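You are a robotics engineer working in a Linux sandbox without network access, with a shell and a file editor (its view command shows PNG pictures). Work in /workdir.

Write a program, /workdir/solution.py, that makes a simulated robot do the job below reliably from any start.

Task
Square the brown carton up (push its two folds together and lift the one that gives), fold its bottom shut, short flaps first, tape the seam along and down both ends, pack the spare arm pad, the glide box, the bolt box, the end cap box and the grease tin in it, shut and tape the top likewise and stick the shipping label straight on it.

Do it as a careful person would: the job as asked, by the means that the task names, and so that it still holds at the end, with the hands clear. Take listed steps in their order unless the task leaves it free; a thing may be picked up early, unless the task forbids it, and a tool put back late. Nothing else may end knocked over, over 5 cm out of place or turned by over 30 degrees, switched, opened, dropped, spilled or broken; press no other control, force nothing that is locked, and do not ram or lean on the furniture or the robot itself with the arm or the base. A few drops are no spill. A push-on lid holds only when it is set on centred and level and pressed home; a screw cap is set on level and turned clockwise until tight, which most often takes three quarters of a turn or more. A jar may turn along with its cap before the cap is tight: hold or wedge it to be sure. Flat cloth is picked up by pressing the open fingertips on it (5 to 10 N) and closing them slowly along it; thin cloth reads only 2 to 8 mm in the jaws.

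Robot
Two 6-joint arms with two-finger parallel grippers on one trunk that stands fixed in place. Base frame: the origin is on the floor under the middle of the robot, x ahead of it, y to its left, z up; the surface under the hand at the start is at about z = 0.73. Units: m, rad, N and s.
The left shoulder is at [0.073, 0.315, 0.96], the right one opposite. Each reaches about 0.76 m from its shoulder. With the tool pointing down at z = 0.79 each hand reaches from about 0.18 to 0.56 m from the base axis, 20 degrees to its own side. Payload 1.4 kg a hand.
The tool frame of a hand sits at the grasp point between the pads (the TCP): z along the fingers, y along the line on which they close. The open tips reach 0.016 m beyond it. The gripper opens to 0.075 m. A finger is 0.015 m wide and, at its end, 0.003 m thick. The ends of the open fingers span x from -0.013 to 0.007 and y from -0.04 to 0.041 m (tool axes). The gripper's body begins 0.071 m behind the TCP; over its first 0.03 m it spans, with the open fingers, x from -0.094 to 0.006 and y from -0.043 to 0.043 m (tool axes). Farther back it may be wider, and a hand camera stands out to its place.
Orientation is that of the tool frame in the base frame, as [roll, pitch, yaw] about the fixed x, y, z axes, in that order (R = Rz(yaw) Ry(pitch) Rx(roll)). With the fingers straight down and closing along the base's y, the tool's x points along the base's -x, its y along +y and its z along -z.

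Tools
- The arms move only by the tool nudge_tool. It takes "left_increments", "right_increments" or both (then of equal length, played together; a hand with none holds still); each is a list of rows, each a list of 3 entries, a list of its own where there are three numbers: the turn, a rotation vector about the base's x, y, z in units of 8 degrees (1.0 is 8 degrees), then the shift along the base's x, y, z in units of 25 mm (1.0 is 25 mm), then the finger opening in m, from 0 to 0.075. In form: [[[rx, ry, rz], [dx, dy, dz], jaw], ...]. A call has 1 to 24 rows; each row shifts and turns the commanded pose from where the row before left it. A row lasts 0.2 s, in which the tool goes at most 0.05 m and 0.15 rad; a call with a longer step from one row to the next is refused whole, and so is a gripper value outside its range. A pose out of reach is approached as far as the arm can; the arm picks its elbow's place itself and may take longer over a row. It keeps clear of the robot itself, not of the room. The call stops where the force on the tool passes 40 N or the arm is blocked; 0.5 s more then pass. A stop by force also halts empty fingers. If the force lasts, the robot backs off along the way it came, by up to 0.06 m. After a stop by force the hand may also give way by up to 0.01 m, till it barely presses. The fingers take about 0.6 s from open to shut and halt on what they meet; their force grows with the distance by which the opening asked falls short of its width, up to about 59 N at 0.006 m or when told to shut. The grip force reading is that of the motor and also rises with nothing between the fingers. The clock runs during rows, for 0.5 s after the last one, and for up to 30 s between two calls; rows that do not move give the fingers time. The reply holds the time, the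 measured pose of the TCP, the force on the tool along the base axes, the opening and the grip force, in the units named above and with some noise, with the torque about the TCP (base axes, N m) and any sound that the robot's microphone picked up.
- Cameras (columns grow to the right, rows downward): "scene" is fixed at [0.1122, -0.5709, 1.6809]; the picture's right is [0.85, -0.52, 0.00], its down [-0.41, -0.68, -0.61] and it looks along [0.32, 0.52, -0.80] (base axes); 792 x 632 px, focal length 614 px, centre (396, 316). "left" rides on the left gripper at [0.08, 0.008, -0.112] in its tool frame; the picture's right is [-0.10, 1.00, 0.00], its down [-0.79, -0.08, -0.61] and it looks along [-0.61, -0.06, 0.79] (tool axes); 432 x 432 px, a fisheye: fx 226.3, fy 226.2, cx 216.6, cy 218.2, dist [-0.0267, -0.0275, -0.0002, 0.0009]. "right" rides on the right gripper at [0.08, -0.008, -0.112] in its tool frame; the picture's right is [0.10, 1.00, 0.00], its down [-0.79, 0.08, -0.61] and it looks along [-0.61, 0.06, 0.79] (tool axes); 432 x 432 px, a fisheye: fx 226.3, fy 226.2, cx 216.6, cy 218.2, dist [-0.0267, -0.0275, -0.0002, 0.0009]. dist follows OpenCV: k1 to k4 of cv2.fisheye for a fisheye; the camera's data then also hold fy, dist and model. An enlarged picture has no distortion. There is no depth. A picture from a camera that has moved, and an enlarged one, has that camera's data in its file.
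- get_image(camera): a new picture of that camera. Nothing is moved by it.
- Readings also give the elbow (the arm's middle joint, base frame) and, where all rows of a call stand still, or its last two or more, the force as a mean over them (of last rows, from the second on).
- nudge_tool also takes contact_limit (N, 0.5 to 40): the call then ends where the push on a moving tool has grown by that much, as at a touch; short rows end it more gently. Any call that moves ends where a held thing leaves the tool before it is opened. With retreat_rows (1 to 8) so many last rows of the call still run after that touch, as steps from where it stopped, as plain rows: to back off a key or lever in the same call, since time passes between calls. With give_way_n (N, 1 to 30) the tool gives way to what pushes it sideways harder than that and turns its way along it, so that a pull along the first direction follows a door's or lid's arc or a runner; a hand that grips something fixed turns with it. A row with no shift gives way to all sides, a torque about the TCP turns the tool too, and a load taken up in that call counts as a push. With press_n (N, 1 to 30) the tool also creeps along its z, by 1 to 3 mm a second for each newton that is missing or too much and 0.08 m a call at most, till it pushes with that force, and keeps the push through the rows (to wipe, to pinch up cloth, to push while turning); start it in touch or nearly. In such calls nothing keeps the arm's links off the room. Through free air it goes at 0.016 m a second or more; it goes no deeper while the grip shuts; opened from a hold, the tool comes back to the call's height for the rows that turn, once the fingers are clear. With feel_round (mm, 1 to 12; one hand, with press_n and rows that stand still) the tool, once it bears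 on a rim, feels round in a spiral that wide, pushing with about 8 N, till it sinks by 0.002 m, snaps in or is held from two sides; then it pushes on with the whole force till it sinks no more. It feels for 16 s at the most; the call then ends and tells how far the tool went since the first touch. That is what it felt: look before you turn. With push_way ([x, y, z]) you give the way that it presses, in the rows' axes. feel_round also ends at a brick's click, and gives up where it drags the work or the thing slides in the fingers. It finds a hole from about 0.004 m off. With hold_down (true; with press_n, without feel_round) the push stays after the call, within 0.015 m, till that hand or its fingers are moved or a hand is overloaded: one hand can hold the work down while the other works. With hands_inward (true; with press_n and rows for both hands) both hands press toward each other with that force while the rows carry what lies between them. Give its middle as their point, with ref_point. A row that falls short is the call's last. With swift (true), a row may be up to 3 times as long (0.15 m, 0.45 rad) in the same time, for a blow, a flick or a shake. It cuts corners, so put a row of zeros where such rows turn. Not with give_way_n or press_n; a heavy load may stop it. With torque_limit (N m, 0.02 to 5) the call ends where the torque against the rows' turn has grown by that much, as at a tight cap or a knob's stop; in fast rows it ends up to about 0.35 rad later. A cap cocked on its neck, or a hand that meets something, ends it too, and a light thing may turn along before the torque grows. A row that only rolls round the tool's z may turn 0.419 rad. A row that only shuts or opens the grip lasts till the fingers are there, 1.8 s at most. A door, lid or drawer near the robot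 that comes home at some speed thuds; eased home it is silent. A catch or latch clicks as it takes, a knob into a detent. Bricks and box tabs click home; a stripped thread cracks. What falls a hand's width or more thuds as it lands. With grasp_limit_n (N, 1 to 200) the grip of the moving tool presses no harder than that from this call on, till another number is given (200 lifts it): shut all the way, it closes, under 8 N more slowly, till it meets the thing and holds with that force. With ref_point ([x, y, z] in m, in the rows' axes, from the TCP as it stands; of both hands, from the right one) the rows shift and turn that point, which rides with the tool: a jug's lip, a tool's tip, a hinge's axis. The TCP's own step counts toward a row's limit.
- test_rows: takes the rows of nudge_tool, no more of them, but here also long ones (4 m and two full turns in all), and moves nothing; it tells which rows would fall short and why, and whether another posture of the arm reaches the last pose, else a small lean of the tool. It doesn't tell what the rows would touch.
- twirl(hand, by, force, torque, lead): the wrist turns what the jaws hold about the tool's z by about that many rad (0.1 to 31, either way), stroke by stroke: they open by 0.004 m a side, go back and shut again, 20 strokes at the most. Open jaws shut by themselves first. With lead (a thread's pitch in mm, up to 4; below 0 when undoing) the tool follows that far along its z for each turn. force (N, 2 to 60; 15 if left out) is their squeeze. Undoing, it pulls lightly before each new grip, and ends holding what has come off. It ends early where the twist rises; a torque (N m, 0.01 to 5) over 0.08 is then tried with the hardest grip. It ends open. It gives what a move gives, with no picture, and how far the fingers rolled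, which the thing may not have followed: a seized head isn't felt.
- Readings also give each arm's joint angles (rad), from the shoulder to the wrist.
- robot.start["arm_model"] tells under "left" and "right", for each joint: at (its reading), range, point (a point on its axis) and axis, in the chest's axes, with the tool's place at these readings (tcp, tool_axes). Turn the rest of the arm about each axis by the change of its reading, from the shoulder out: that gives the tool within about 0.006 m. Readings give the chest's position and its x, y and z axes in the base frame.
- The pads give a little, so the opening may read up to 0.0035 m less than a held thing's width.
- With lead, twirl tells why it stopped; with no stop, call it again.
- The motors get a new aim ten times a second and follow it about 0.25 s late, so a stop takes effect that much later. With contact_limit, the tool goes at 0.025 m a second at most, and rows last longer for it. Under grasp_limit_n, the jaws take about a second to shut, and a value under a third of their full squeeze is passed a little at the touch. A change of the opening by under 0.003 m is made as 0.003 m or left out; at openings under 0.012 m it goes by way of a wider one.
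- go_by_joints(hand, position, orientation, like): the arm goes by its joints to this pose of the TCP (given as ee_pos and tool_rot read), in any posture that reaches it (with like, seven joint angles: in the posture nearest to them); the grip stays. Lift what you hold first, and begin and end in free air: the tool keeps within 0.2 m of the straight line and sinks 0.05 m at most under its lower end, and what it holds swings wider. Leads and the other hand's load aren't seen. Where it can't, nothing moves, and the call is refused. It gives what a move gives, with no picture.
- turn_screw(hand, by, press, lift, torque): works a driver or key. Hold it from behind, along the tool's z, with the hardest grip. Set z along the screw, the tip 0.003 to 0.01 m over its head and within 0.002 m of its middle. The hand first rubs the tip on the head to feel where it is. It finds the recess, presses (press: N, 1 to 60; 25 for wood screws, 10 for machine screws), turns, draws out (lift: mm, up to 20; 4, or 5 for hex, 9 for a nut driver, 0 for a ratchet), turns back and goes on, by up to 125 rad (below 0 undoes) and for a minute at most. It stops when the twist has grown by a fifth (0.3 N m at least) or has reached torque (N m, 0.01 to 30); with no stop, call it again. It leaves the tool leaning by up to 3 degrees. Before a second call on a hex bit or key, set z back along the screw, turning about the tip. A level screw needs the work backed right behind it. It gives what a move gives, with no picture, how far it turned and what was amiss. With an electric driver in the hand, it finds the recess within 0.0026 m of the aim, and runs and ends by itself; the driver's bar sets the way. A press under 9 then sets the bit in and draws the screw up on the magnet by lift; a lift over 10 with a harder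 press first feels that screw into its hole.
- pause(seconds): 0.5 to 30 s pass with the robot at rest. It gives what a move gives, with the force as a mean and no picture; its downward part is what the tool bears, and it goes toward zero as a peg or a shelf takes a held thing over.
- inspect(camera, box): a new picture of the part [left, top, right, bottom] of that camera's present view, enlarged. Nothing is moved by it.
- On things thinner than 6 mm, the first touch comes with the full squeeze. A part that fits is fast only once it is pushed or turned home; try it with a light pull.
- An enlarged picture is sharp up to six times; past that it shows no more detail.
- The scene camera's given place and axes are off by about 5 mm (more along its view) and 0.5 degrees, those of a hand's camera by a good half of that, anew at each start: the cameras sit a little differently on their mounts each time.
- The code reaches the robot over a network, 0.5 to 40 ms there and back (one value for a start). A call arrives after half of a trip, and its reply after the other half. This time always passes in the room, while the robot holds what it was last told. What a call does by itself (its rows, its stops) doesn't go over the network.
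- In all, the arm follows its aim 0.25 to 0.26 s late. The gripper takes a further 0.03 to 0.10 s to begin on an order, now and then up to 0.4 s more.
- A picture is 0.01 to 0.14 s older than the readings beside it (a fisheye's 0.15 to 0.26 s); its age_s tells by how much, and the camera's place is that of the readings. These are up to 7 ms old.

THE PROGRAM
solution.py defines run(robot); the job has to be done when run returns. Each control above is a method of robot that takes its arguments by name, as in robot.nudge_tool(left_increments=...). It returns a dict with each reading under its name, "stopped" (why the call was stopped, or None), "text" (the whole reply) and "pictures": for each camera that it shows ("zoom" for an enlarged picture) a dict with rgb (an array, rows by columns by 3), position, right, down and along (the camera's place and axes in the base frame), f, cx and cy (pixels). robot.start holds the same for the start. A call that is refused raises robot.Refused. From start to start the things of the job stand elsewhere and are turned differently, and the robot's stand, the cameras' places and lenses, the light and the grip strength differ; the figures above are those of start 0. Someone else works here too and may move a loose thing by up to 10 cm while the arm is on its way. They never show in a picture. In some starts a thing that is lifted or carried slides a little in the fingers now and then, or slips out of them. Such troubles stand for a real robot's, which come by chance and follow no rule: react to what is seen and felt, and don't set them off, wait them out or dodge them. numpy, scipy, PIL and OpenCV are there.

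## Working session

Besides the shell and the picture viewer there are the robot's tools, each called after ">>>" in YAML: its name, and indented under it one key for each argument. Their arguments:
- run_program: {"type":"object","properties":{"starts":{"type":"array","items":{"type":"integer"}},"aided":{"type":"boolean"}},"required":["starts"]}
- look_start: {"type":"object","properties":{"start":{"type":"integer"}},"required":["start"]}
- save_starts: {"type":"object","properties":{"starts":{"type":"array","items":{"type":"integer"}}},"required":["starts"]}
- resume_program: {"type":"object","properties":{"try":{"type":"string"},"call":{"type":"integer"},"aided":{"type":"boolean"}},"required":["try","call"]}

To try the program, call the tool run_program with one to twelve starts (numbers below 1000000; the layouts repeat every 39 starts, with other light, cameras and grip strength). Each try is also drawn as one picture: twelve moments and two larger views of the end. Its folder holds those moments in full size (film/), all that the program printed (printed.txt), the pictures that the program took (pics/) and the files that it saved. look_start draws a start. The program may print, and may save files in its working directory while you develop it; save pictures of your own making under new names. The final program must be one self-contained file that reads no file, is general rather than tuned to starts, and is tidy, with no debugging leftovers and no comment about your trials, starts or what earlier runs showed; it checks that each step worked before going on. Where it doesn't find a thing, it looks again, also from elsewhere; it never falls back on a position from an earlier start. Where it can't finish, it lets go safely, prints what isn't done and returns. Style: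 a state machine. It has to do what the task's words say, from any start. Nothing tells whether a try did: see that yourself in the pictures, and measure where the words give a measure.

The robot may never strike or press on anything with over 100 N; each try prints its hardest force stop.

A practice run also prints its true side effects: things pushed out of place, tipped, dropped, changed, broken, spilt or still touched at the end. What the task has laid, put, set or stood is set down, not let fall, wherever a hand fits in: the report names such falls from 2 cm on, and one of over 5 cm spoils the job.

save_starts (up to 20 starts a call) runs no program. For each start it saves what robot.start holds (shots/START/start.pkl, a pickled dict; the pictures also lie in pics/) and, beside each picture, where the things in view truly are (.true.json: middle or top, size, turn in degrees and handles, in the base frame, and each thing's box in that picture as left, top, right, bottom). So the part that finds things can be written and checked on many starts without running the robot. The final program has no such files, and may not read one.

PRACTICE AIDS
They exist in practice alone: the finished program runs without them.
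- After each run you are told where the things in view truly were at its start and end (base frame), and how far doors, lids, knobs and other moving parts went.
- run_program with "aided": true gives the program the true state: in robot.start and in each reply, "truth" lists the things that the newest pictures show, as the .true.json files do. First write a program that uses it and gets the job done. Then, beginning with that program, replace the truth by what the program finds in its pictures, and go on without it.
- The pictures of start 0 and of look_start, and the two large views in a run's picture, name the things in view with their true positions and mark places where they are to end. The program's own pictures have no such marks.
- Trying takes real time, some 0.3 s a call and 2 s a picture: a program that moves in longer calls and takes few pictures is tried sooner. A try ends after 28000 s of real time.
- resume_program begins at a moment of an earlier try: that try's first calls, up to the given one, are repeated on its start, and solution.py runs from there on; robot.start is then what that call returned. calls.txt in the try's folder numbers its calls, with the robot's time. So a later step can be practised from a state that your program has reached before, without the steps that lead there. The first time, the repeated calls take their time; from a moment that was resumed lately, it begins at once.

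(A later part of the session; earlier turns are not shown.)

```bash
cd /workdir; cat src/job.py
```

```text
# ---------------------------------------------------------------- the job

LEANS = range(4, 60, 2)
PIVOT, RETRIES = 0.036, 3
SHUT = dict(left=0, right=0)
# For each thing that is picked up: its width between the jaws, its weight and the squeeze that it bears.
HANDLING = {'gun': (0.022, 4.3, 200), 'spare arm pad': (0.05, 2.0, 20), 'glide box': (0.05, 2.4, 12),
            'bolt box': (0.04, 1.0, 12), 'end cap box': (0.04, 2.0, 12), 'grease tin': (0.052, 1.0, 12)}
# The load goes in as two stacks in the middle, out of the flaps' way. For each thing: its place in the carton, and
# the hand's lean and offset on it with which both the wrist and the camera clear the short flaps.
PACKING = {'spare arm pad': ((0.034, -0.02, 0.0), 14, 0.006), 'glide box': ((-0.034, -0.007, 0.0), 7, 0.01),
           'bolt box': ((0.034, -0.003, 0.024), 0, 0.006), 'end cap box': ((-0.034, -0.002, 0.038), 7, 0.011),
           'grease tin': ((0.034, -0.002, 0.054), 0, 0.002)}
STEPS = (('square the carton up', 'fold the bottom shut', 'tape the bottom') + tuple(f'pack the {name}' for name in ITEMS)
         + ('put the order board back', 'fold the top shut', 'tape the top', 'put the tape gun back', 'stick the label on'))
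# The strokes that fold two opposite flaps, the left hand's and the right hand's. For each: the flap's angle,
# how far from its crease it is pushed, and how hard. Each hand braces the carton against the other.
SHORT_STROKES = np.array([[key, key] for key in ((0, 0.068, 0), (18, 0.067, 3), (45, 0.064, 3.3), (75, 0.061, 3.3),
                                                 (110, 0.058, 3), (140, 0.056, 2.5))])
LONG_STROKES = np.array([[(0, 0.075, 0), (0, 0.05, 0)], [(16, 0.075, 5.2), (10, 0.05, 5)], [(34, 0.074, 5.4), (10, 0.05, 4.5)],
                         [(24, 0.074, 2), (4, 0.05, 2)], [(24, 0.05, 2), (4, 0.075, 1.5)], [(30, 0.05, 6), (16, 0.075, 5.2)],
                         [(30, 0.05, 5), (50, 0.072, 5.5)], [(20, 0.052, 1), (36, 0.072, 1.5)], [(20, 0.077, 1), (36, 0.074, 1.5)],
                         [(32, 0.075, 5.4), (48, 0.073, 5.2)], [(50, 0.072, 5.6), (52, 0.07, 5.6)],
                         [(70, 0.068, 5.8), (70, 0.067, 5.8)], [(90, 0.066, 6), (90, 0.066, 6)]])
KEPT_BEND = 0.61


def packing_grips(name):
    """The ways to hold a thing across its width."""
    (body,), (_, lean, offset) = SHAPES[name], PACKING[name]
    grip = tool((offset, 0, 2 * body.half[2] + 0.002), (np.tan(lean * DEG), 0, -1), -X)
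    return [turn(a * DEG * Z) @ grip for a in range(0, 360, 45 if body.disc else 180)]


class Job:
    """The states of the job: each does one step, checks it and names the next."""

    def __init__(self, robot):
        self.arms = Arms(robot)
        self.eyes = Eyes(robot, self.arms)
        self.home, self.done, self.tries, self.failed = {}, set(), Counter(), None
        self.bent, self.stuck = np.zeros((2, 2)), set()

    def unpacked(self):
        return [name for name in ITEMS if name not in self.eyes.load]

    def end(self):
        return 'top' if self.eyes.carton.stance == ON_BOTTOM else 'bottom'

    def travel(self, goals, jaws=None):
        """Moves through free air, keeping high beyond the order board, where other things lie."""
        held = [self.arms[hand].held.name for hand in HANDS if self.arms[hand].held]
        beyond = box(shift(0.6, self.eyes.things.get('order board', shift(Y))[1, 3] + 0.45, TABLE), (0.8, 0.4, 0.26), GREY)
        obstacles = self.eyes.parts(*held) + self.eyes.leaflet + [beyond]
        if not self.arms.travel(goals, obstacles, jaws):
            self.arms.travel({hand: park(hand) for hand in HANDS}, obstacles)
            if not self.arms.travel(goals, obstacles, jaws):
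                raise Trouble('no free way for the arms')

    def park(self, *hands):
        self.travel({hand: park(hand) for hand in hands})

    def look_at_carton(self, *hands, **unsure):
        views = self.eyes.overlook(self.eyes.carton.middle()[:3, 3], 0.3) + self.eyes.look(*hands)
        return self.eyes.find_carton(views, **unsure)

    def go_to_carton(self, goals, jaws, **unsure):
        """Takes the hands to the carton, and finds it from there, where it should still be."""
        before = self.eyes.carton.place
        self.travel(goals, jaws)
        if pieces_between(before, self.look_at_carton(*HANDS, **unsure).place, 0.025, 0.2) > 1:
            raise Trouble('the carton has been moved')
        return self.eyes.carton

    def look_at(self, name, *hands, sure=True):
        return self.eyes.find(name, self.eyes.overlook(self.eyes.things[name][:3, 3], 0.25) + self.eyes.look(*hands), sure)

    def look_at_board(self, guess):
        """Finds the order board near a guess, and what lies on it, which should have gone along."""
        eyes, things = self.eyes, self.eyes.things
        views = eyes.overlook(guess[:3, 3], 0.25) + eyes.look('left')
        riders = {name: inv(things['order board']) @ things[name] for name in self.unpacked() if things[name][2, 3] > TABLE + BOARD / 2}
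        things.update({name: guess @ pose for name, pose in riders.items()}, **{'order board': guess})
        board = eyes.find('order board', views, sure=False)
        things['order board'] = board = level(*board[:2, 3], heading(board))
        things.update({name: board @ pose for name, pose in riders.items()})
        for name in riders:
            with suppress(Trouble):
                eyes.find(name, views)
        return board

    def expect(self, **changes):
        """Notes what a move should have made of the carton, for the next look to start from."""
        self.eyes.carton = self.eyes.carton._replace(**changes)

    def corridor(self, x):
        """The place midway between the two boards at x, turned along them."""
        lines = []
        for name, side in (('order board', 1), ('packing board', -1)):
            board = self.eyes.things[name]
            slope = np.tan(heading(board))
            across = SHAPES[name][0].half[1] * np.hypot(1, slope)
            lines.append((board[1, 3] + slope * (x - board[0, 3]) - side * across, np.arctan(slope)))
        return level(x, *np.mean(lines, 0))

    def before_leaflet(self, places, right):
        """The first of the places at which the lying carton, with its right end so far out, is clear of the leaflet."""
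        edge = chain((CREASES[0] + FLAP, right, 0.005), (CREASES[0] + FLAP, LEFT_FOLD, 0.005), 0, 40)
        return max(places, key=lambda place: min(clearance(moved(place, edge), self.eyes.leaflet), 0.007))

    def flat_place(self):
        """Where the carton is opened: between the boards, and as far off as suits the arms and the leaflet allows."""
        ways = [(x, 0) for x in np.linspace(0.548, 0.504, 12)] + [(0.504 + 0.002 * a, -a) for a in range(3, 19, 3)] + [(0.495, 0)]
        return self.before_leaflet([self.corridor(x) @ turn(a * DEG * Z) @ shift(0, WIDTH / 2 - 0.004, 0) for x, a in ways], RIGHT_FOLD)

    def tube_place(self, place):
        """Where the opened carton is stood up from: before the station, and with room for the hands at its near end."""
        place = place @ shift(0, np.clip(self.station()[1, 3] - place[1, 3], -0.16, 0), 0)
        return self.before_leaflet([shift(x * X) @ place @ turn(a * DEG * Z) for x in np.linspace(max(0.53 - place[0, 3], 0), 0, 10)
                                    for a in (0, 3, 6)], -LEFT_FOLD)

    def station(self):
        """Where the carton stands while it is shut and taped: there both hands get at its flaps and its seam."""
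        x, aside = (0.42, 0) if self.unpacked() else (0.46, -0.04)
        y = np.clip(self.corridor(0.45)[1, 3] + aside, -0.05, 0.04)
        return level(x, y, (54 + 130 * y) * DEG)

    def gun_rest(self):
        """Where the gun lies between its uses: on its board and across the arm, so that it can be taken either way round."""
        things, rests = self.eyes.things, []
        for across in np.linspace(-0.005, 0.035, 9):
            x, y, z = apply(things['packing board'], (-0.115, across, BOARD + GUN_HEIGHT))
            bearing = np.arctan2(y - SHOULDER['right'][1], x - SHOULDER['right'][0])
            rests.append(level(x, y, bearing + 67 * DEG, z) @ shift(-SHAPES['gun'][0].pose[:3, 3] * [1, 1, 0]))
        return max(rests, key=lambda rest: min(clearance(moved(rest, GUN_BALLS), placed(things['feeder'], SHAPES['feeder'])), 0.01))

    def take(self, hand, name, grips):
        """Picks a thing up from above, by that one of the grips which the arm reaches best."""
        arms, arm = self.arms, self.arms[hand]
        width, weight, squeeze = HANDLING[name]
        others = self.eyes.parts(name, 'order board', 'packing board')
        for _ in range(3):
            pose = self.eyes.things[name]
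            grip = max(grips, key=lambda grip: arm.ease(pose @ grip, others))
            angles = arm.angles(pose @ grip)[0]
            jaw = max(np.linspace(0.075, min(width + 0.028, 0.075), 4), key=lambda jaw: min(clearance(arm.balls(angles, jaw), others), 0.002))
            self.travel({hand: arm.above(pose @ grip, 0.08)}, {hand: jaw})
            goal = self.look_at(name, hand) @ grip
            if pieces_between(pose @ grip, goal, 0.02, 0.25) == 1:
                break
        for height, step in ((0.04, 0.02), (0.0, 0.01)):
            arms.move({hand: raised(goal, height)}, step)
            say('down%.0f' % (jaw * 1000), hand)  # dev
            if np.linalg.norm((arms.pose(hand) - goal)[:3, 3] - height * Z) > 0.014:
                raise Trouble(f"the jaws don't get round the {name}")
            arms.settle(hand)
        self.home.setdefault(name, self.eyes.things[name])
        arms.stay(5, jaws={hand: 0}, grasp_limit_n=squeeze)
        say('grip', hand)  # dev
        if abs(arms.opening(hand) - width) > 0.006:
            raise Trouble(f'the jaws missed the {name}')
        # The jaws have brought the thing to their middle; along and across them it has stayed where it was.
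        seat = shift(apply(inv(arms.pose(hand)), goal[:3, 3]) * (1, 0, 1)) @ inv(grip)
        arm.held = Held(name, seat, GUN_BALLS if name == 'gun' else cover(SHAPES[name][0]), weight)
        arms.move({hand: arm.above(arm.goal, 0.05)})

    def put(self, hand, pose, wider):
        """Sets down what a hand holds close over its place, and opens the jaws by so much."""
        arms, arm = self.arms, self.arms[hand]
        name, goal = arm.held.name, pose @ inv(arm.held.pose)
        arms.move({hand: raised(goal, 0.012)}, 0.018)
        arms.settle(hand)
        arms.move({hand: raised(goal, -0.003)}, 0.006)
        say('set', hand)  # dev
        if (arms.pose(hand) - goal)[2, 3] > 0.016:
            raise Trouble(f'something is in the way of the {name}')
        self.eyes.things[name], arm.held, arm.point = pose, None, TIP * Z
        arms.stay(3, jaws={hand: HANDLING[name][0] + wider})

    def move_gun(self, pose, grips=(CARRYING_GRIP, TAPING_GRIP)):
        """Lays the gun at a place, unless it lies there."""
        arm = self.arms['right']
        if not arm.held:
            if pieces_between(self.look_at('gun', 'right'), pose, 0.02, 0.2) == 1:
                return
            self.take('right', 'gun', grips)
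        self.travel(dict(right=arm.above(pose @ inv(arm.held.pose), 0.05)))
        self.eyes.find_held('right', self.eyes.overlook(pose[:3, 3], 0.25) + self.eyes.look('right'))
        self.put('right', pose, 0.028)
        self.arms.move(dict(right=arm.above(arm.goal, 0.08)))
        if pieces_between(self.look_at('gun', 'right'), pose, 0.025, 0.3) > 1:
            raise Trouble("the gun doesn't lie where it was set")

    def haul(self, spots, start, goal, press):
        """Takes a thing over the table from start to goal by fingertips at spots(hand, place), which push as press() tells."""
        arms, hands = self.arms, list(press())

        def lags():
            return np.array([(arms[h].goal - arms.pose(h))[:3, 3] * [1, 1, 0] for h in hands])

        arms.play({h: [spots(h, start)] * 4 for h in hands}, pushes=press())
        count, at_rest, pulls = pieces_between(start, goal, 0.03, 0.15), lags(), np.zeros((len(hands), 3))
        for k in range(count + 4):
            places = [blend(start, goal, min(1, (k + i / 3) / count)) for i in (1, 2, 3)]
            arms.play({h: [spots(h, place) for place in places] for h in hands}, rest=0,
                      pushes={h: press()[h] + pull for h, pull in zip(hands, pulls)})
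            note('  haul', lag=((lags() - at_rest) * 1000).round()[:, :2].ravel(), pull=pulls[:, :2].ravel())  # dev
            if k >= count - 1 and np.abs(lags() - at_rest).max() < 0.006:
                break
            # The harder a hand presses, the softer its wrist is sideways.
            pulls = np.clip(pulls + 380 / np.linalg.norm(press()[hands[0]]) * (lags() - at_rest), -6, 6)
        arms.ease_off(*hands)

    def drag(self, hands, spots, start, goal, weight):
        """Drags a flat thing under fingertips that spots(hand, place, height) sets on it."""
        arms, press = self.arms, 3 + weight
        arms.move({h: [spots(h, start, 0.015), spots(h, start, -0.002)] for h in hands}, 0.012)
        if max((arms.pose(h) - arms[h].goal)[2, 3] for h in hands) > 0.014:
            raise Trouble('something lies under a fingertip')
        ways = {h: (spots(h, goal, 0) - spots(h, start, 0))[:3, 3] * [1, 1, 0] for h in hands}
        pushes = {h: 0.28 * (press + weight) * way / max(np.linalg.norm(way), 0.02) - press * Z for h, way in ways.items()}
        self.haul(lambda h, place: spots(h, place, -0.002), start, goal, lambda: pushes)
        arms.move({h: arms[h].above(arms.pose(h), 0.06) for h in hands})

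    def move_board(self, goal):
        """Drags the order board, with what lies on it, under a fingertip set where there is room; unless it is there."""
        arm, board = self.arms['left'], self.eyes.things['order board']
        spots = [np.sign(board[0, 0]) * vec(x, y, 0) for x in np.linspace(0, -0.075, 11) for y in (0, -0.012, 0.012, -0.03, 0.03)]

        def room(spot):
            return min(clearance(moved(board, np.array([[*spot[:2], 0.03, 0]])), self.eyes.parts('order board')), 0.04) - 0.2 * abs(spot[1])

        def tip(hand, place, height):
            point = apply(place, spot + (BOARD + height) * Z)
            return arm.eased(lambda lean: slanted(hand, np.eye(4), point, lean, 0, Y if goal[1, 3] < 0.33 else -Y))

        for _ in range(4):
            if pieces_between(board, goal, 0.025, 0.3) == 1:
                return
            before, spot = board, max(spots, key=room)
            self.travel(dict(left=tip('left', board, 0.06)), dict(left=0))
            board = self.look_at_board(board)
            if pieces_between(board, before, 0.012, 0.1) == 1 and room(spot) > max(map(room, spots)) - 0.012:
                self.drag(['left'], tip, board, goal, 4.5 + sum(HANDLING[name][1] for name in self.unpacked()))
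                board = self.look_at_board(blend(board, goal, 0.8))
        if pieces_between(board, goal, 0.025, 0.3) > 1:
< truncated lines 249-615 >
...0.012, 0.021, 0.03, 0.037, 0.042)], (6, 0), (-3, -13))
        near += roll([(-wall - 0.002, 0.043, 88)], hold=(0, -13))
        seam = roll([(-wall - 0.002, top, 87), (-END - 0.003, top + 0.005, 85), (-0.112, top + 0.003, 83)])
        seam += roll([(-0.112, top, 82)], (0, -4))
        seam += roll([(y, top, 82) for y in np.linspace(-0.112, -0.002, 12)], (0, -8))
        arms.move(dict(left=shift(0.02 * centre[:3, 1] + 0.03 * Z) @ arms['left'].goal), pushes=dict(left=0 * Z))
        arms.move(dict(left=brace(centre, 0.03)), jaws=dict(left=0))
        centre = look()
        arms.move(dict(left=brace(centre, 0.003)), 0.01)
        arms.stay(2, pushes=dict(left=-12 * Z))
        seam += roll([(y, top, np.interp(y, (0, 0.12), (78, 44))) for y in np.linspace(0.008, 0.108, 11)], (0, -8))
        seam += roll([(0.108, top + 0.002, 46)])
        far = roll([(END + 0.006, top + 0.003, 42), (wall + 0.005, LID + 0.002, 40), (wall + 0.005, 0.041, 39), (wall + 0.003, 0.041, 38)])
        far += roll([(wall, 0.041, 38)], (-3, 0), (1.5, -15))
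        far += roll(np.linspace((wall, 0.041, 38), (wall, 0.0, 41), 6), (-6, 0), (3, -17))
        for pitch in range(45, 75, 4):
            if any('snap' in sound for sound in far[-1:] + roll([(wall, 0.0, pitch)], (-5, 0))):
                break
        note('taped', rips=[sum('rip' in sound for sound in part) for part in (near, seam, far)], snaps=[sum('snap' in sound for sound in part) for part in (near, seam, far)], cut=pitch)  # dev
        arms.move(dict(left=arms['left'].goal, right=aim(wall + 0.02, 0.015, 52)), 0.012, pushes=dict(left=-12 * Z, right=0 * Z))
        arms.move(dict(left=brace(centre, 0.04)), pushes=dict(left=0 * Z))
        self.park('left')
        arms.move(dict(right=aim(wall + 0.01, 0.11, 55)))
        # The tape rips off its roll every 20 mm as it sticks, and snaps where it is cut.
        for part, sounds, rips in (('near end', near, 3), ('seam', seam, 11), ('far end', far, 3)):
            if sum('rip' in sound for sound in sounds) >= rips and not any('snap' in sound for sound in sounds[:-1]):
                self.stuck.add(part)
        if len(self.stuck) == 3:
            self.done.add(f'tape the {self.end()}')
        elif self.tries['tape'] < RETRIES:
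            raise Trouble("the tape didn't stick all the way")
        return 'lay_gun'

    def lay_gun(self):
        """Lays the gun on its board, ready to be taken either way round."""
        self.move_gun(self.gun_rest())
        self.look_at_carton('left', flaps=0.1)
        if self.tries['tape']:
            return 'tape'
        return 'turn_over' if self.end() == 'bottom' else 'turn_carton'

    def turn_over(self):
        """Lifts the carton by two points below its middle, so that it swings bottom down, and sets it down."""
        arms, eyes = self.arms, self.eyes
        grip, high = CREASES[0] + FLAP - PIVOT, 0.178
        goal = self.station()
        tips = self.clasp(grip, goal, high)
        place = eyes.carton.place
        arms.stay(3, pushes=self.inward(10))
        arms.move({h: [tips(h, place, grip + 0.024), tips(h, goal, grip + 0.044, 0, 10)] for h in HANDS}, 0.012)
        arms.move({h: tips(h, goal, high, 0, 15) for h in HANDS}, 0.008)
        arms.wait(2)
        say('up')  # dev
        peek('up')  # dev
        arms.move({h: tips(h, goal, 0.12, 0, 15) for h in HANDS}, 0.012)
        arms.move({h: tips(h, goal, LID + PIVOT - 0.003, 0, 15) for h in HANDS}, 0.008)
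        say('down')  # dev
        self.unclasp()
        guesses = [eyes.carton._replace(place=goal, stance=ON_BOTTOM, flaps=np.zeros(4)), eyes.carton._replace(place=goal)]
        if self.look_at_carton(*HANDS, guesses=guesses, flaps=0.05).stance != ON_BOTTOM:
            raise Trouble("the carton didn't turn over")
        self.bent, self.stuck = np.zeros((2, 2)), set()
        return 'fetch_board'

    def fetch_board(self):
        """Brings the carton and the order board to where the left hand reaches straight down to both."""
        left, things = self.arms['left'], self.eyes.things
        board = self.look_at_board(things['order board'])
        self.home.setdefault('order board', board)
        grips = [[things[name] @ grip for grip in packing_grips(name)] for name in self.unpacked()]
        rim = np.pad(edge_points(box(shift(0, 0, 0.02), (WIDTH + 2 * CARD, 2 * END, 0.03), BROWN), 0.02)[0], ((0, 0), (0, 1)))

        def ease(pull, others=()):
            return min(0.13, *(max(left.ease(shift(-pull * X) @ grip, others) for grip in ways) for ways in grips))

        def room(place):
            around = placed(shift(-pull * X) @ board, SHAPES['order board']) + self.eyes.parts('carton')
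            return min(4 * clearance(moved(place, rim), around) + 0.05, ease(pull, self.eyes.carton._replace(place=place).parts()))

        pull = max(np.arange(0, 0.25, 0.01), key=ease)
        pull += 0.025 * (pull > 0)
        self.slide(max((level(0.375, y, (49 + 100 * y) * DEG) for y in np.linspace(0.04, -0.05, 10)), key=room))
        self.park('right')
        self.move_board(shift(-pull * X) @ board)
        return 'pack'

    def pack(self):
        """Takes the next thing from the order board and sets it in the carton."""
        arms, eyes, arm, name = self.arms, self.eyes, self.arms['left'], self.unpacked()[0]
        if not arm.held:
            self.take('left', name, packing_grips(name))

        def spot():
            place = eyes.carton.place @ shift(PACKING[name][0] + 2 * CARD * Z)
            return level(*place[:2, 3], heading(place @ tool(0 * Z, -Z, Y) @ arm.held.pose), place[2, 3])

        def over(pose, *heights):
            return [arm.above(pose, TABLE + z - pose[2, 3]) for z in heights]

        self.travel(dict(left=over(spot() @ inv(arm.held.pose), 0.24)[0]))
        views = eyes.look('left')
        eyes.find_held('left', views)
        eyes.find_carton(views, flaps=0.05)
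        arms.move(dict(left=over(spot() @ inv(arm.held.pose), 0.24, 0.21)))
        arms.settle('left')
        arms.move(dict(left=over(spot() @ inv(arm.held.pose), 0.18, 0.15, 0.125)), 0.018)
        self.put('left', spot(), 0.01)
        arms.move(dict(left=over(arm.goal, 0.125, 0.15, 0.18)), 0.02)
        pose, met = eyes.adjust(SHAPES[name], eyes.things[name], (0.01, 0.01, 0.003, 0, 0, 0.12), eyes.look('left'), name, NEAR_SPREADS)
        note('packed', met=met, thing=(name, pose))  # dev
        arms.move(dict(left=over(arm.goal, 0.23)))
        if met < HARDLY_MET:
            raise Trouble(f"can't see the {name} in the carton")
        eyes.load[name] = inv(eyes.carton.place) @ eyes.things.pop(name)
        self.done.add(f'pack the {name}')
        return 'pack' if self.unpacked() else 'return_board'

    def return_board(self):
        """Pushes the order board back, and slides the carton to the station."""
        self.look_at_board(self.eyes.things['order board'])
        self.move_board(self.home['order board'])
        self.done.add('put the order board back')
        self.slide(self.station())
        return 'fold_short'

    def turn_carton(self):
        """Turns the carton's seam toward the robot, as the label will lie in the hand."""
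        y = np.clip(self.corridor(0.48)[1, 3], -0.06, 0.04)
        self.slide(level(0.48, y, (98 + 100 * y) * DEG))
        self.park('left')
        return 'return_gun'

    def return_gun(self):
        """Turns the gun back to how it lay."""
        self.move_gun(self.home['gun'], [CARRYING_GRIP])
        self.done.add('put the tape gun back')
        return 'label'

    def label(self):
        """Draws the label off its feeder and lays it on the carton, beside the seam."""
        arms, eyes, label = self.arms, self.eyes, self.eyes.things['label']

        def spot():
            return eyes.carton.centre() @ shift(-0.044, 0, LID) @ turn(-np.pi / 2 * Z)

        def at(label, back, up, grip):
            return label @ shift(-back, 0, up) @ grip

        grips = [label_grip(slope, yaw) for slope in (20, 28, 36, 44) for yaw in (0, -8, -16, 8)]
        grip = arms['right'].easiest(lambda grip: [at(label, 0.045, 0.01, grip), at(spot(), 0.04, 0.01, grip)], grips)
        self.travel(dict(right=at(label, 0.045, 0.02, grip)), dict(right=0.03))
        label = self.look_at('label', 'right')
        for back in (0.03, 0.0):
            arms.move(dict(right=at(label, back, 0, grip)), 0.01)
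            arms.settle('right')
        arms.stay(5, jaws=dict(right=0), grasp_limit_n=20)
        say('pinch', 'right')  # dev
        arms.move(dict(right=[at(label, 0.02, 0.015, grip), at(label, 0.04, 0.04, grip)]), 0.008)
        arms.move(dict(right=at(label, 0.04, 0.11, grip)))
        _, met = eyes.adjust(SHAPES['label'], label, (0.005, 0.005, 0, 0, 0, 0.05), eyes.overlook(label[:3, 3], 0.2) + eyes.look('right'), 'label')
        note('left on the feeder', met=met)  # dev
        if met > WELL_MET:
            raise Trouble('the jaws missed the label')
        arms.move(dict(right=at(spot(), 0, 0.095, grip)))
        self.look_at_carton('right')
        arms.move(dict(right=at(spot(), 0, 0.07, grip)))
        arms.settle('right')
        peek('over', 0.15)  # dev
        arms.move(dict(right=at(spot(), 0, 0.007, grip)), 0.008)
        peek('down', 0.15)  # dev
        arms.stay(3, jaws=dict(right=0.008))
        arms.move(dict(right=[at(spot(), 0.03, 0.01, grip), at(spot(), 0.04, 0.06, grip)]), 0.008)
        eyes.things['label'] = spot()
        return 'press_label'

    def press_label(self):
        """Presses the label down from end to end, and checks that it sits straight."""
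        arms, eyes = self.arms, self.eyes

        def tips(along, height):
            return arms['right'].eased(lambda lean: slanted('right', eyes.things['label'], (along, 0, height), lean, 0))

        self.travel(dict(right=tips(0, 0.06)), dict(right=0.045))
        label = self.look_at('label', 'right')
        for along in (0, 0.042, -0.042):
            arms.move(dict(right=[tips(along, 0.015), tips(along, -0.002)]), 0.015)
            arms.stay(3, pushes=dict(right=-8 * Z))
            arms.move(dict(right=tips(along, 0.015)), pushes=dict(right=0 * Z))
        self.park(*HANDS)
        if abs((inv(self.look_at_carton(*HANDS).place) @ label)[0, 0]) > np.sin(10 * DEG):
            print("The label doesn't sit straight.")
        self.done.add('stick the label on')
        return None

    def let_go(self):
        """Takes the pushes off, lets go of all but a thing that is still held, and draws the hands back."""
        arms, eyes = self.arms, self.eyes
        with suppress(Trouble):
            arms.ease_off(*HANDS)
        arms.wait(1)
        for hand, arm in arms.arm.items():
            if arm.held and abs(arms.opening(hand) - HANDLING[arm.held.name][0]) > 0.008:
                name, pose = arm.held.name, arms.pose(hand) @ arm.held.pose
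                eyes.things[name] = level(*pose[:2, 3], heading(pose), TABLE + BOARD / 2 + GUN_HEIGHT * (name == 'gun'))
                eyes.missing.add(name)
                arm.held = None
            arm.point = TIP * Z
        with suppress(Trouble):
            arms.stay(3, jaws={h: arms[h].jaw if arms[h].held else min(arms.opening(h) + 0.012, 0.075) for h in HANDS})
        for hand, arm in arms.arm.items():
            if arms.tip(hand)[2] < 0.97:
                back = arm.eased(lambda way: arm.above(arm.goal @ shift(0, 0, -way), 0.015), (0.03, 0.02, 0.01, 0), 0.06)
                with suppress(Trouble):
                    arms.move({hand: [back, arm.above(back, 0.07)]}, 0.02)

    def search(self, name):
        """Looks for a thing from several places, and farther round."""
        eyes = self.eyes
        x, y, _ = eyes.things[name][:3, 3]
        hand = 'left' if y > 0 else 'right'
        views = eyes.overlook(vec(x, y, TABLE), 0.35) + eyes.look(hand)
        for aside in () if self.arms[hand].held else (0.08, -0.08):
            point = (np.clip(x, 0.33, 0.45), SIDE[hand] * np.clip(abs(y) + aside, 0.1, 0.5), 0.99)
            self.travel({hand: self.arms[hand].eased(lambda lean: slanted(hand, np.eye(4), point, 14 + lean, 0))}, {hand: 0.075})
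            views += eyes.overlook(vec(x, y, TABLE), 0.35) + eyes.look(hand)
        eyes.find(name, views, sure=False, reach=0.22)

    def recover(self):
        """After trouble: gets the hands clear, finds how things stand now, and goes on from there."""
        eyes, state = self.eyes, self.failed
        self.let_go()
        self.park(*HANDS)
        if state == 'survey':
            return state
        for name in sorted(eyes.missing):
            self.search(name)
        if state in ('centre', 'squeeze', 'square_up', 'stand_up'):
            return self.take_stock()
        if state in ('fold_short', 'fold_long'):
            self.expect_flaps()
        self.look_at_carton(*HANDS, flaps=0.15)
        if state == 'pack' and not self.arms['left'].held:
            return 'fetch_board'
        return 'lay_gun' if state in ('tape', 'return_gun') else state

    def take_stock(self):
        """Finds how far the carton has been opened, and names the step that comes next."""
        carton = self.eyes.carton
        guesses = [carton._replace(stance=LYING, opening=a * DEG) for a in (2, 20, 45, 70, 90)]
        if self.failed == 'stand_up':
            guesses.append(Carton(self.station(), ON_FLAPS, np.pi / 2, np.zeros(4)))
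        carton = self.look_at_carton(*HANDS, guesses=guesses, opening=0.15)
        if carton.stance == ON_FLAPS:
            return 'fold_short'
        return 'centre' if carton.opening < 10 * DEG else 'square_up' if carton.opening < 60 * DEG else 'stand_up'

    def give_up(self):
        """Sets down what the hands hold where it came from, and takes them away."""
        self.let_go()
        for hand, arm in self.arms.arm.items():
            if arm.held:
                name = arm.held.name
                place = self.gun_rest() if name == 'gun' else self.home[name]
                self.travel({hand: arm.above(place @ inv(arm.held.pose), 0.05)})
                self.put(hand, place, 0.02)
                self.arms.move({hand: arm.above(arm.goal, 0.08)})
        self.park(*HANDS)


def run(robot):
    job, state = Job(robot), 'survey'
    job, state = spy(job, state)  # dev
    while state:
        try:
            following = getattr(job, state)()
            job.tries[state] = 0
        except Trouble as trouble:
            print(f'{state}: {trouble}')
            peek('TROUBLE %s %s' % (state, trouble))  # dev
            job.tries[state] += 1
            job.failed = job.failed if state == 'recover' else state
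            following = None if state == 'give_up' else 'give_up' if job.tries[state] > RETRIES else 'recover'
        state = following
        state = mark(state)  # dev
    undone = [step for step in STEPS if step not in job.done]
    print('Not done: ' + ', '.join(undone) + '.' if undone else 'The job is done.')
```

```bash
cd /workdir; sed -n 248,450p src/job.py
```

```text
        if pieces_between(board, goal, 0.025, 0.3) > 1:
            raise Trouble("the order board doesn't follow")

    def clasp(self, height, goal, goal_height):
        """Sets both hands' fingertips on the long walls of the standing carton. Returns their poses by place and height."""
        arms, place = self.arms, self.eyes.carton.place
        ends = ((place, height), (goal, goal_height))
        swings = {h: arms[h].easiest(lambda s: [on_long_wall(h, *end, s) for end in ends], sorted(range(-40, 75, 5), key=lambda s: abs(s - first)))
                  for h, first in (('left', 45), ('right', 20))}

        def tips(hand, place, height, out=0.0, spin=0):
            return on_long_wall(hand, place, height, swings[hand] - SIDE[hand] * spin, out)

        place = self.go_to_carton({h: tips(h, place, height + 0.02, 0.03) for h in HANDS}, SHUT, flaps=0.05).place
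        arms.move({h: tips(h, place, height, 0.015) for h in HANDS})
        arms.settle(*HANDS)
        arms.move({h: tips(h, place, height) for h in HANDS}, 0.008)
        return tips

    def inward(self, force):
        """Pushes of the two hands toward each other."""
        way = unit(self.arms.tip('right') - self.arms.tip('left'))
        return dict(left=force * way, right=-force * way)

    def unclasp(self):
        arms, out = self.arms, self.inward(-0.025)
        arms.ease_off(*HANDS)
        arms.move({h: [shift(out[h] + up * Z) @ arms[h].goal for up in (0.003, 0.03)] for h in HANDS})

    def slide(self, goal, slack=1):
        """Slides the standing carton to a place, unless it is there."""
        for _ in range(3):
            if pieces_between(self.eyes.carton.place, goal, 0.012 * slack, 0.09 * slack) == 1:
                return
            height = 0.08 if self.eyes.carton.stance == ON_BOTTOM else 0.15
            tips = self.clasp(height, goal, height)
            self.haul(lambda h, place: tips(h, place, height), self.eyes.carton.place, goal, lambda: self.inward(8))
            self.unclasp()
            self.expect(place=goal)
            self.look_at_carton(*HANDS, flaps=0.05)
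        if pieces_between(self.eyes.carton.place, goal, 0.025, 0.17) > 1:
            raise Trouble("the carton doesn't slide to its place")

    def survey(self):
        """Finds everything, and learns from the same pictures how arms and cameras stray."""
        arms, eyes = self.arms, self.eyes
        self.park(*HANDS)
        views = eyes.look(*CAMERAS)
        eyes.first_look(views)
        eyes.calibrate(views, (14, 10, 7, 5, 3))
        eyes.find_small_things(views)
        middle = eyes.carton.middle()[:3, 3]
        for view in SURVEY:
            self.travel({h: arms[h].eased(lambda more: survey_pose(h, middle, view, more), range(0, 50, 5)) for h in HANDS})
            views += eyes.look(*HANDS)
        self.travel({hand: park(hand) for hand in HANDS}, SHUT)
        for hand in HANDS:
            eyes.sight_fingertips(hand, views)
        for pose in (eyes.carton.middle(), eyes.things['order board'], eyes.things['packing board']):
            views += eyes.overlook(pose[:3, 3], 0.25)
        eyes.calibrate(views, (10, 7, 5, 3))
        eyes.find_small_things(views[:3] + views[-5:])
        met = eyes.calibrate(views, (4, 3, 2, 1.5, 1.3))
        note('survey', met=met, views=views)  # dev
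        if met < WELL_MET:
            raise Trouble("the pictures don't agree")
        eyes.find_leaflet(views[:3] + views[-5:], views)
        return 'turn_gun'

    def turn_gun(self):
        """Turns the gun on its board, out of the carton's way and to where it can be taken for taping."""
        self.move_gun(self.gun_rest())
        return 'centre'

    def centre(self):
        """Drags the flat carton to the middle between the boards, where there is room at both folds."""
        arms, goal = self.arms, self.flat_place()
        spots = dict(left=(-0.02, 0.07, 0.01), right=(-0.02, -0.13, 0.014))

        def tips(hand, place, height, lean=None):
            return slanted(hand, place, spots[hand] + height * Z, lean or leans[hand], 10)

        place = self.look_at_carton(*HANDS).place
        for _ in range(3):
            if pieces_between(place, goal, 0.015, 0.1) == 1:
                break
            leans = {h: arms[h].easiest(lambda lean: [tips(h, p, 0.04, lean) for p in (place, goal)], LEANS) for h in HANDS}
            place = self.go_to_carton({h: tips(h, place, 0.04) for h in HANDS}, SHUT).place
            self.drag(HANDS, tips, place, shift(0.005 * X) @ goal, 1)
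            self.expect(place=goal)
            place = self.look_at_carton(*HANDS).place
        if pieces_between(place, goal, 0.025, 0.17) > 1:
            raise Trouble("the carton isn't between the boards")
        return 'squeeze'

    def at_fold(self, hand, place, y, z):
        """Shut fingertips beside the lying carton, toed in so that one corner of them meets its fold."""
        tilt, toe = dict(left=(24, 8), right=(16, -4))[hand]
        toed = place @ shift(-0.03, y, 0) @ turn(toe * DEG * Z)
        return self.arms[hand].eased(lambda lean: slanted(hand, toed, z * Z, lean, tilt), LEANS)

    def touch_down(self, place, spots):
        """Sets fingertips on the table beside the carton's folds, and tells where they are from its place."""
        arms = self.arms
        arms.move({h: self.at_fold(h, place, y, 0.02) for h, y in spots.items()})
        arms.settle(*spots)
        arms.move({h: self.at_fold(h, place, y, -0.002) for h, y in spots.items()}, 0.008)
        arms.stay(2, pushes={h: -3 * Z for h in spots})
        return {h: apply(inv(place), arms.tip(h)) for h in spots}

    def squeeze(self):
        """Pushes the folds together till the carton gives, and lifts the right one."""
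        arms, spots = self.arms, dict(left=LEFT_FOLD + 0.008, right=RIGHT_FOLD - 0.01)
        place = self.go_to_carton({h: self.at_fold(h, self.eyes.carton.place, spots[h], 0.035) for h in HANDS}, SHUT).place
        floor = self.touch_down(place, spots)['right'][2]

        def at(hand):
            return apply(inv(place), arms.tip(hand))

        # Only a push on the lower edge of the upper layer opens the carton: any higher or lower just tilts it.
        aim = floor + 0.015
        for _ in range(5):
            arms.move(dict(right=[self.at_fold('right', place, RIGHT_FOLD - out, aim) for out in (0.013, 0.008)]), 0.005,
                      pushes=dict(right=0 * Z))
            arms.move(dict(right=self.at_fold('right', place, RIGHT_FOLD + 0.009, aim)), 0.005)
            too_high = at('right')[2] - floor - 0.0106
            note('clamp', left=at('left') * 1000, right=at('right') * 1000, floor=floor * 1000, over=(at('right')[2] - floor) * 1000, span=(at('left') - at('right'))[1] * 1000)  # dev
            if abs(too_high) < 0.0013:
                break
            aim -= 0.8 * too_high
        stop, grip, across = at('left'), at('right'), place[:3, 1]

        def press(force, openings, step=0.008):
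            """Lifts the right fold under a push, and tells how much nearer the hands are than that push explains."""
            rights = [self.at_fold('right', place, *(grip + right_fold(a) + 0.00033 * force * Y)[1:]) for a in openings]
            arms.move(dict(left=self.at_fold('left', place, stop[1] - 0.00033 * force, stop[2] - 0.003), right=rights), step,
                      pushes=dict(left=-3 * Z - force * across, right=force * across))
            return np.linalg.norm(stop - grip) - np.linalg.norm(at('left') - at('right')) - 0.0008 * force

        most = 20 + 3 * self.tries['squeeze']
        for force, opening in [(4, 2), (7, 3), (7, 11)] + [(force, 11) for force in np.linspace(10, most, most // 3 - 2)]:
            nearer = press(force, [opening])
            peek('f%d nearer %.1f' % (force, nearer * 1000))  # dev
            if nearer > 0.012:
                raise Trouble('a fingertip slipped off its fold')
        for force, opening in ((12, 16), (10, 22), (7, 35)):
            nearer = press(force, [opening])
        peek('gave nearer %.1f' % (nearer * 1000))  # dev
        if nearer > 0.009:
            press(4, (40, 45, 50), 0.012)
            press(2, range(55, 86, 5), 0.012)
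            peek('upright')  # dev
        press(0, range(80 if nearer > 0.009 else 30, 10, -10), 0.025)
        arms.ease_off(*HANDS)
        arms.move(dict(left=raised(arms.pose('left'), 0.04), right=shift(0.04 * Z - 0.015 * across) @ arms.pose('right')))
        guesses = [self.eyes.carton._replace(opening=a * DEG) for a in (4, 20)]
        if self.look_at_carton(*HANDS, guesses=guesses, opening=0.1).opening < 10 * DEG:
            raise Trouble("the carton didn't give")
        return 'square_up'

    def square_up(self):
        """Lifts the right fold till the carton is square, and on past that, so that it stays open."""
        arms, carton = self.arms, self.eyes.carton
        right, start = arms['right'], max(carton.opening / DEG - 5, 12)

        def held(place, opening, out=0.0):
            return right.eased(lambda lean: cradle(place, opening, lean, out), range(14, 60, 2))

        goals = dict(left=self.at_fold('left', carton.place, LEFT_FOLD + 0.008, 0.035), right=raised(held(carton.place, start, 0.02), 0.02))
        place = self.go_to_carton(goals, dict(left=0, right=CRADLE_JAW), opening=0.05).place
        stop = self.touch_down(place, dict(left=LEFT_FOLD + 0.008))['left']
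        arms.move(dict(right=held(place, start, 0.02)), 0.015)
        arms.move(dict(right=held(place, start, -0.005)), 0.01)
        place, across = place @ shift(0, stop[1] - LEFT_FOLD - 0.006, 0), place[:3, 1]
        arms.play(dict(right=[held(place, a) for a in np.arange(start + 3, 62, 4)]), pushes=dict(right=3 * across))
        arms.play(dict(right=[held(place, a) for a in range(62, 91, 4)]), pushes=dict(right=1.5 * across - 2 * Z))
        peek('ninety')  # dev
        arms.move(dict(left=self.at_fold('left', place, LEFT_FOLD + 0.006, 0.018), right=held(place, 90)), 0.008,
                  pushes=dict(left=0 * Z, right=1.5 * across - Z))
        place = self.tube_place(place)
        arms.move(dict(left=self.at_fold('left', place, LEFT_FOLD + 0.004, 0.018), right=held(place, 90)), 0.012,
                  pushes=dict(left=-2.5 * across, right=2 * across - Z))
        self.expect(place=place, opening=np.pi / 2)
        carton = self.look_at_carton(*HANDS, opening=0.15)
        if carton.opening < 70 * DEG:
            raise Trouble('the right fold slipped out of the hand')
        place = carton.place
        arms.play(dict(right=[held(place, a) for a in range(91, 96)]), pushes=dict(right=2 * across - 6 * Z))
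        peek('shifted')  # dev
        arms.move(dict(left=self.at_fold('left', place, LEFT_FOLD + 0.06, 0.05)), pushes=dict(left=0 * Z))
        self.park('left')
        peek('alone')  # dev
        arms.play(dict(right=[held(place, a) for a in range(99, 115, 3)]), pushes=dict(right=across - 6 * Z))
        peek('114')  # dev
        arms.play(dict(right=[held(place, a) for a in range(116, 141, 4)]), pushes=dict(right=-2 * Z), rest=10)
        peek('over')  # dev
        arms.play(dict(right=[raised(held(place, a), 0.006) for a in range(136, 110, -4)]), pushes=dict(right=0 * Z), rest=0)
        arms.move(dict(right=right.above(held(place, 111), 0.06)), 0.015)
        guesses = [self.eyes.carton._replace(opening=a * DEG) for a in (25, 50, 75, 100)]
        if not 60 * DEG < self.look_at_carton(*HANDS, guesses=guesses, opening=0.15).opening < 115 * DEG:
            raise Trouble("the carton doesn't stay square")
        self.done.add('square the carton up')
        return 'stand_up'
```

```bash
cd /workdir; sed -n 450,618p src/job.py
```

```text
        return 'stand_up'

    def stand_up(self):
        """Takes the tube by its two short bottom flaps and stands it at the station, bottom up."""
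        arms, carton, end = self.arms, self.eyes.carton, self.station()
        slopes = dict(left=26, right=26)

        def ready(hand, back):
            return raised(pinch(hand, carton.middle(), carton.opening, slopes[hand], -back), 0.04)

        backs = {h: arms[h].easiest(lambda back: ready(h, back), (0.018, 0.014, 0.01, 0.006), 0.07) for h in HANDS}
        carton = self.go_to_carton({h: ready(h, backs[h]) for h in HANDS}, dict(left=0.04, right=0.04), opening=0.1)
        for depth in (0.01 - min(backs.values()), PINCH_DEPTH):
            arms.move({h: pinch(h, carton.middle(), carton.opening, slopes[h], depth) for h in HANDS}, 0.012)
            arms.settle(*HANDS)
        start = level(*carton.middle()[:2, 3], heading(carton.place))

        def hold(hand, angle, lift, slope=None):
            return pinch(hand, tipped(start, end, angle, lift), np.pi / 2, slopes[hand] if slope is None else slope)

        def carry(stages):
            arms.move({h: [hold(h, *stage) for stage in stages] for h in HANDS})
            say('carried')  # dev
            peek('carried')  # dev
            if min(map(arms.opening, HANDS)) < 0.001:
                raise Trouble('a flap slipped out of the jaws')

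        arms.stay(5, jaws=SHUT, grasp_limit_n=20)
        say('pinch')  # dev
        carry([(a, 0.015) for a in range(4, 45, 4)] + [(48, 0.008), (50, 0)])
        for hand in HANDS:
            arms.stay(2, jaws={hand: 0.016})
            slopes[hand] = arms[hand].easiest(lambda s: [hold(hand, a, 0.01, s) for a in (50, 80, 90)],
                                              sorted(range(-40, 28, 4), key=lambda s: abs(s + 24)))
            arms.move({hand: hold(hand, 50, 0)})
            arms.stay(4, jaws={hand: 0})
        carry([(a, min(0.014, (a - 46) / 1000)) for a in range(54, 91, 4)] + [(90, 0.003)])
        arms.stay(2, jaws=dict(left=0.03, right=0.03))
        arms.move({h: arms[h].above(arms[h].goal, 0.04) for h in HANDS})
        self.expect(place=end, stance=ON_FLAPS, opening=np.pi / 2)
        self.look_at_carton(*HANDS, opening=0.15)
        return 'fold_short'

    def bend(self, short, at, centre, strokes):
        """Pushes the short or the long flaps through strokes, with fingertips at(hand, angle, reach), and feels them go."""
        arms, bent = self.arms, self.bent[short].copy()
        for a, b in zip(strokes, strokes[1:]):
            angles, reaches, forces = np.linspace(a, b, int(max(np.abs(b - a)[:, 0].max(), 12) / 4.5) + 1)[1:].T
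            # A flap that was bent before pushes back only past the angle that it has kept.
            angles = np.maximum(angles, bent[:, None] * (KEPT_BEND + (1 - KEPT_BEND) * forces / strokes[..., 2].max()))
            arms.play({h: [at(h, *row) for row in zip(angles[i], reaches[i])] for i, h in enumerate(HANDS)}, rest=0,
                      pushes={h: -forces[i, :, None] * (np.outer(SIDE[h] * np.cos(angles[i] * DEG), centre[:3, short])
                                                        + np.outer(np.sin(angles[i] * DEG), Z)) for i, h in enumerate(HANDS)})
            angle, reach = np.transpose([flap_under(h, centre, short, arms.tip(h)) for h in HANDS])
            peek('stroke %d %d tips %.0f %.0f reach %.0f %.0f' % (*b[:, 0], *angle, *reach * 1000)) if b[:, 2].min() > 2 else 0  # dev
            if (reach < 0.6 * b[:, 1]).any() or (angle < b[:, 0] - 25).any():
                raise Trouble("a flap doesn't give")
            self.bent[short] = np.maximum(self.bent[short], np.minimum(angle, b[:, 0]) - 5)
        return angle

    def expect_flaps(self):
        """Notes how far the flaps stay bent by themselves."""
        (back, front), (left, right) = np.minimum(KEPT_BEND * self.bent, 90)
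        self.expect(flaps=vec(front, left, back, right) * DEG)

    def fold_short(self):
        """Folds the short flaps in, and keeps them bent well past flat till they hardly spring back."""
        self.slide(self.station(), 2)
        arms, centre = self.arms, self.eyes.carton.centre()

        def at(hand, angle, reach, *off):
            return arms[hand].eased(lambda lean: on_short_flap(hand, centre, angle, reach, lean, *off))

        centre = self.go_to_carton({h: at(h, 0, 0.068, 0.025) for h in HANDS}, SHUT, opening=0.05).centre()
        arms.move({h: at(h, 0, 0.068, 0.02) for h in HANDS})
        reached, aims = self.bend(1, at, centre, SHORT_STROKES), vec(140, 140)
        for _ in range(4):
            aims += np.clip(151 - reached, 0, 10)
            arms.play({h: [at(h, aim, 0.056)] * 3 for h, aim in zip(HANDS, aims)})
            reached = vec(*(flap_under(h, centre, 1, arms.tip(h))[0] for h in HANDS))
            peek('bend %.0f %.0f' % tuple(reached))  # dev
            if reached.min() > 147:
                break
        if reached.min() < 140:
            raise Trouble("a short flap doesn't go far enough")
        arms.wait(30)
        peek('held')  # dev
        arms.play({h: [at(h, a, 0.058) for a in range(140, 59, -10)] for h in HANDS}, pushes={h: 0 * Z for h in HANDS})
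        arms.move({h: arms[h].above(arms[h].goal, 0.06) for h in HANDS})
        self.bent[1] = reached
        self.expect_flaps()
        self.look_at_carton(*HANDS, opening=0.03, flaps=0.05)
        return 'fold_long'

    def fold_long(self):
        """Folds the long flaps by turns, and creases them."""
        self.slide(self.station(), 2.5)
        arms, centre = self.arms, self.eyes.carton.centre()

        def at(hand, angle, reach, *off):
            return arms[hand].eased(lambda lean: on_long_flap(hand, centre, angle, reach, lean, *off))

        centre = self.go_to_carton(dict(left=at('left', 0, 0.075, 0.025), right=at('right', 0, 0.052, 0.025)), SHUT, flaps=0.05).centre()
        arms.move(dict(left=at('left', 0, 0.075, 0.02), right=at('right', 0, 0.052, 0.02)))
        if self.bend(0, at, centre, LONG_STROKES).min() < 84:
            raise Trouble("a long flap doesn't go flat")
        arms.wait(15)
        arms.move({h: [shift(SIDE[h] * out * centre[:3, 0] + up * Z) @ arms[h].goal for out, up in ((0.015, 0.04), (0.03, 0.08))]
                   for h in HANDS}, pushes={h: 0 * Z for h in HANDS})
        self.expect_flaps()
        self.look_at_carton(*HANDS, opening=0.03, flaps=0.1)
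        self.done.add(f'fold the {self.end()} shut')
        return 'tape'

    def tape(self):
        """Holds the long flaps shut and runs the gun up one end, along the seam and down the other end."""
        arms, eyes, gun = self.arms, self.eyes, self.arms['right']
        self.slide(self.station(), 2.5)
        self.park('left')
        self.take('right', 'gun', [TAPING_GRIP])
        centre, steer, wall, top = eyes.carton.centre(), np.zeros(3), END + ROLLER_RADIUS, LID + ROLLER_RADIUS
        # The play of the wrist lets the roller stray sideways as the gun swings over. A further pass runs a little aside.
        aside = (-0.0035, -0.0075, 0.0005)[self.tries['tape'] % 3]

        def aim(y, z, pitch):
            return rolling(centre @ shift(steer + (aside - 0.025 * y) * X), y, z, pitch) @ inv(gun.held.pose)

        def look():
            views = eyes.overlook(centre[:3, 3], 0.35) + eyes.look(*HANDS)
            if not eyes.find_held('right', views):
                raise Trouble("can't make out how the gun sits in the jaws")
            gun.point = apply(gun.held.pose, ROLLER)
            return eyes.find_carton(views, flaps=0.05).centre()

        def roll(stations, push=(0, 0), hold=None):
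            """Steers the roller through stations (y, z, pitch) with a push (y, z), and returns what was heard at each."""
            force, extra, sounds = np.linalg.norm(push), 0.0, []
            way = vec(0, *push) / max(force, 1)
            along = np.eye(3) - np.outer(way, way)
            for y, z, pitch in stations:
                pushes = dict(right=(force + extra) * centre[:3, :3] @ way, **(dict(left=centre[:3, 1:3] @ hold) if hold else {}))
                arms.move({**{h: arms[h].goal for h in pushes}, 'right': aim(y, z, pitch)}, 0.012, pushes=pushes, rest=1)
                sounds.append(arms.heard[-1])
                off = apply(inv(centre), arms.tip('right')) - (aside - 0.025 * y, y, z)
                note('  roll', to=(round(y * 1000), round(z * 1000)), off=(off * 1000).round().astype(int), steer=(steer * 1000).round().astype(int), F=centre[:3, :3].T @ arms.force('right'), extra=float(extra), heard=arms.heard[-1])  # dev
                true_roller(centre)  # dev
                if np.abs(along @ off).max() > 0.025:
                    raise Trouble('the roller left the seam')
                steer[:] = np.clip(along @ (steer - 0.5 * off), -0.025, 0.025)
                silent = len(sounds) >= 3 and not any('rip' in sound for sound in sounds[-3:])
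                extra = np.clip(extra + 0.5 * (force - arms.force('right') @ centre[:3, :3] @ way) + 1.5 * silent, -1, 0.5 * force)
            return sounds

        self.travel(dict(left=raised(on_both_flaps(centre, 52)[0], 0.035), right=aim(-wall - 0.035, 0.02, 88)), dict(left=0.072))
        centre = look()
        arms.move(dict(left=raised(on_both_flaps(centre, 52)[0], 0.025)))
        arms.settle('left')
        angles = np.arange(48, 93, 4)
        poses, jaws = zip(*(on_both_flaps(centre, a) for a in angles))
        arms.play(dict(left=poses), dict(left=jaws), dict(left=-np.outer(np.interp(angles, (52, 90), (0, 13)), Z)))
        self.expect(flaps=np.full(4, np.pi / 2))
        centre = look()
        arms.move(dict(right=aim(-wall - 0.01, 0.003, 88)))
        arms.settle('right')
        near = roll([(-wall, 0.003, 88)], (3, 0), (-1.5, -13))
        near += roll([(-wall, z, 88) for z in (0.003, 0.012, 0.021, 0.03, 0.037, 0.042)], (6, 0), (-3, -13))
        near += roll([(-wall - 0.002, 0.043, 88)], hold=(0, -13))
        seam = roll([(-wall - 0.002, top, 87), (-END - 0.003, top + 0.005, 85), (-0.112, top + 0.003, 83)])
        seam += roll([(-0.112, top, 82)], (0, -4))
```

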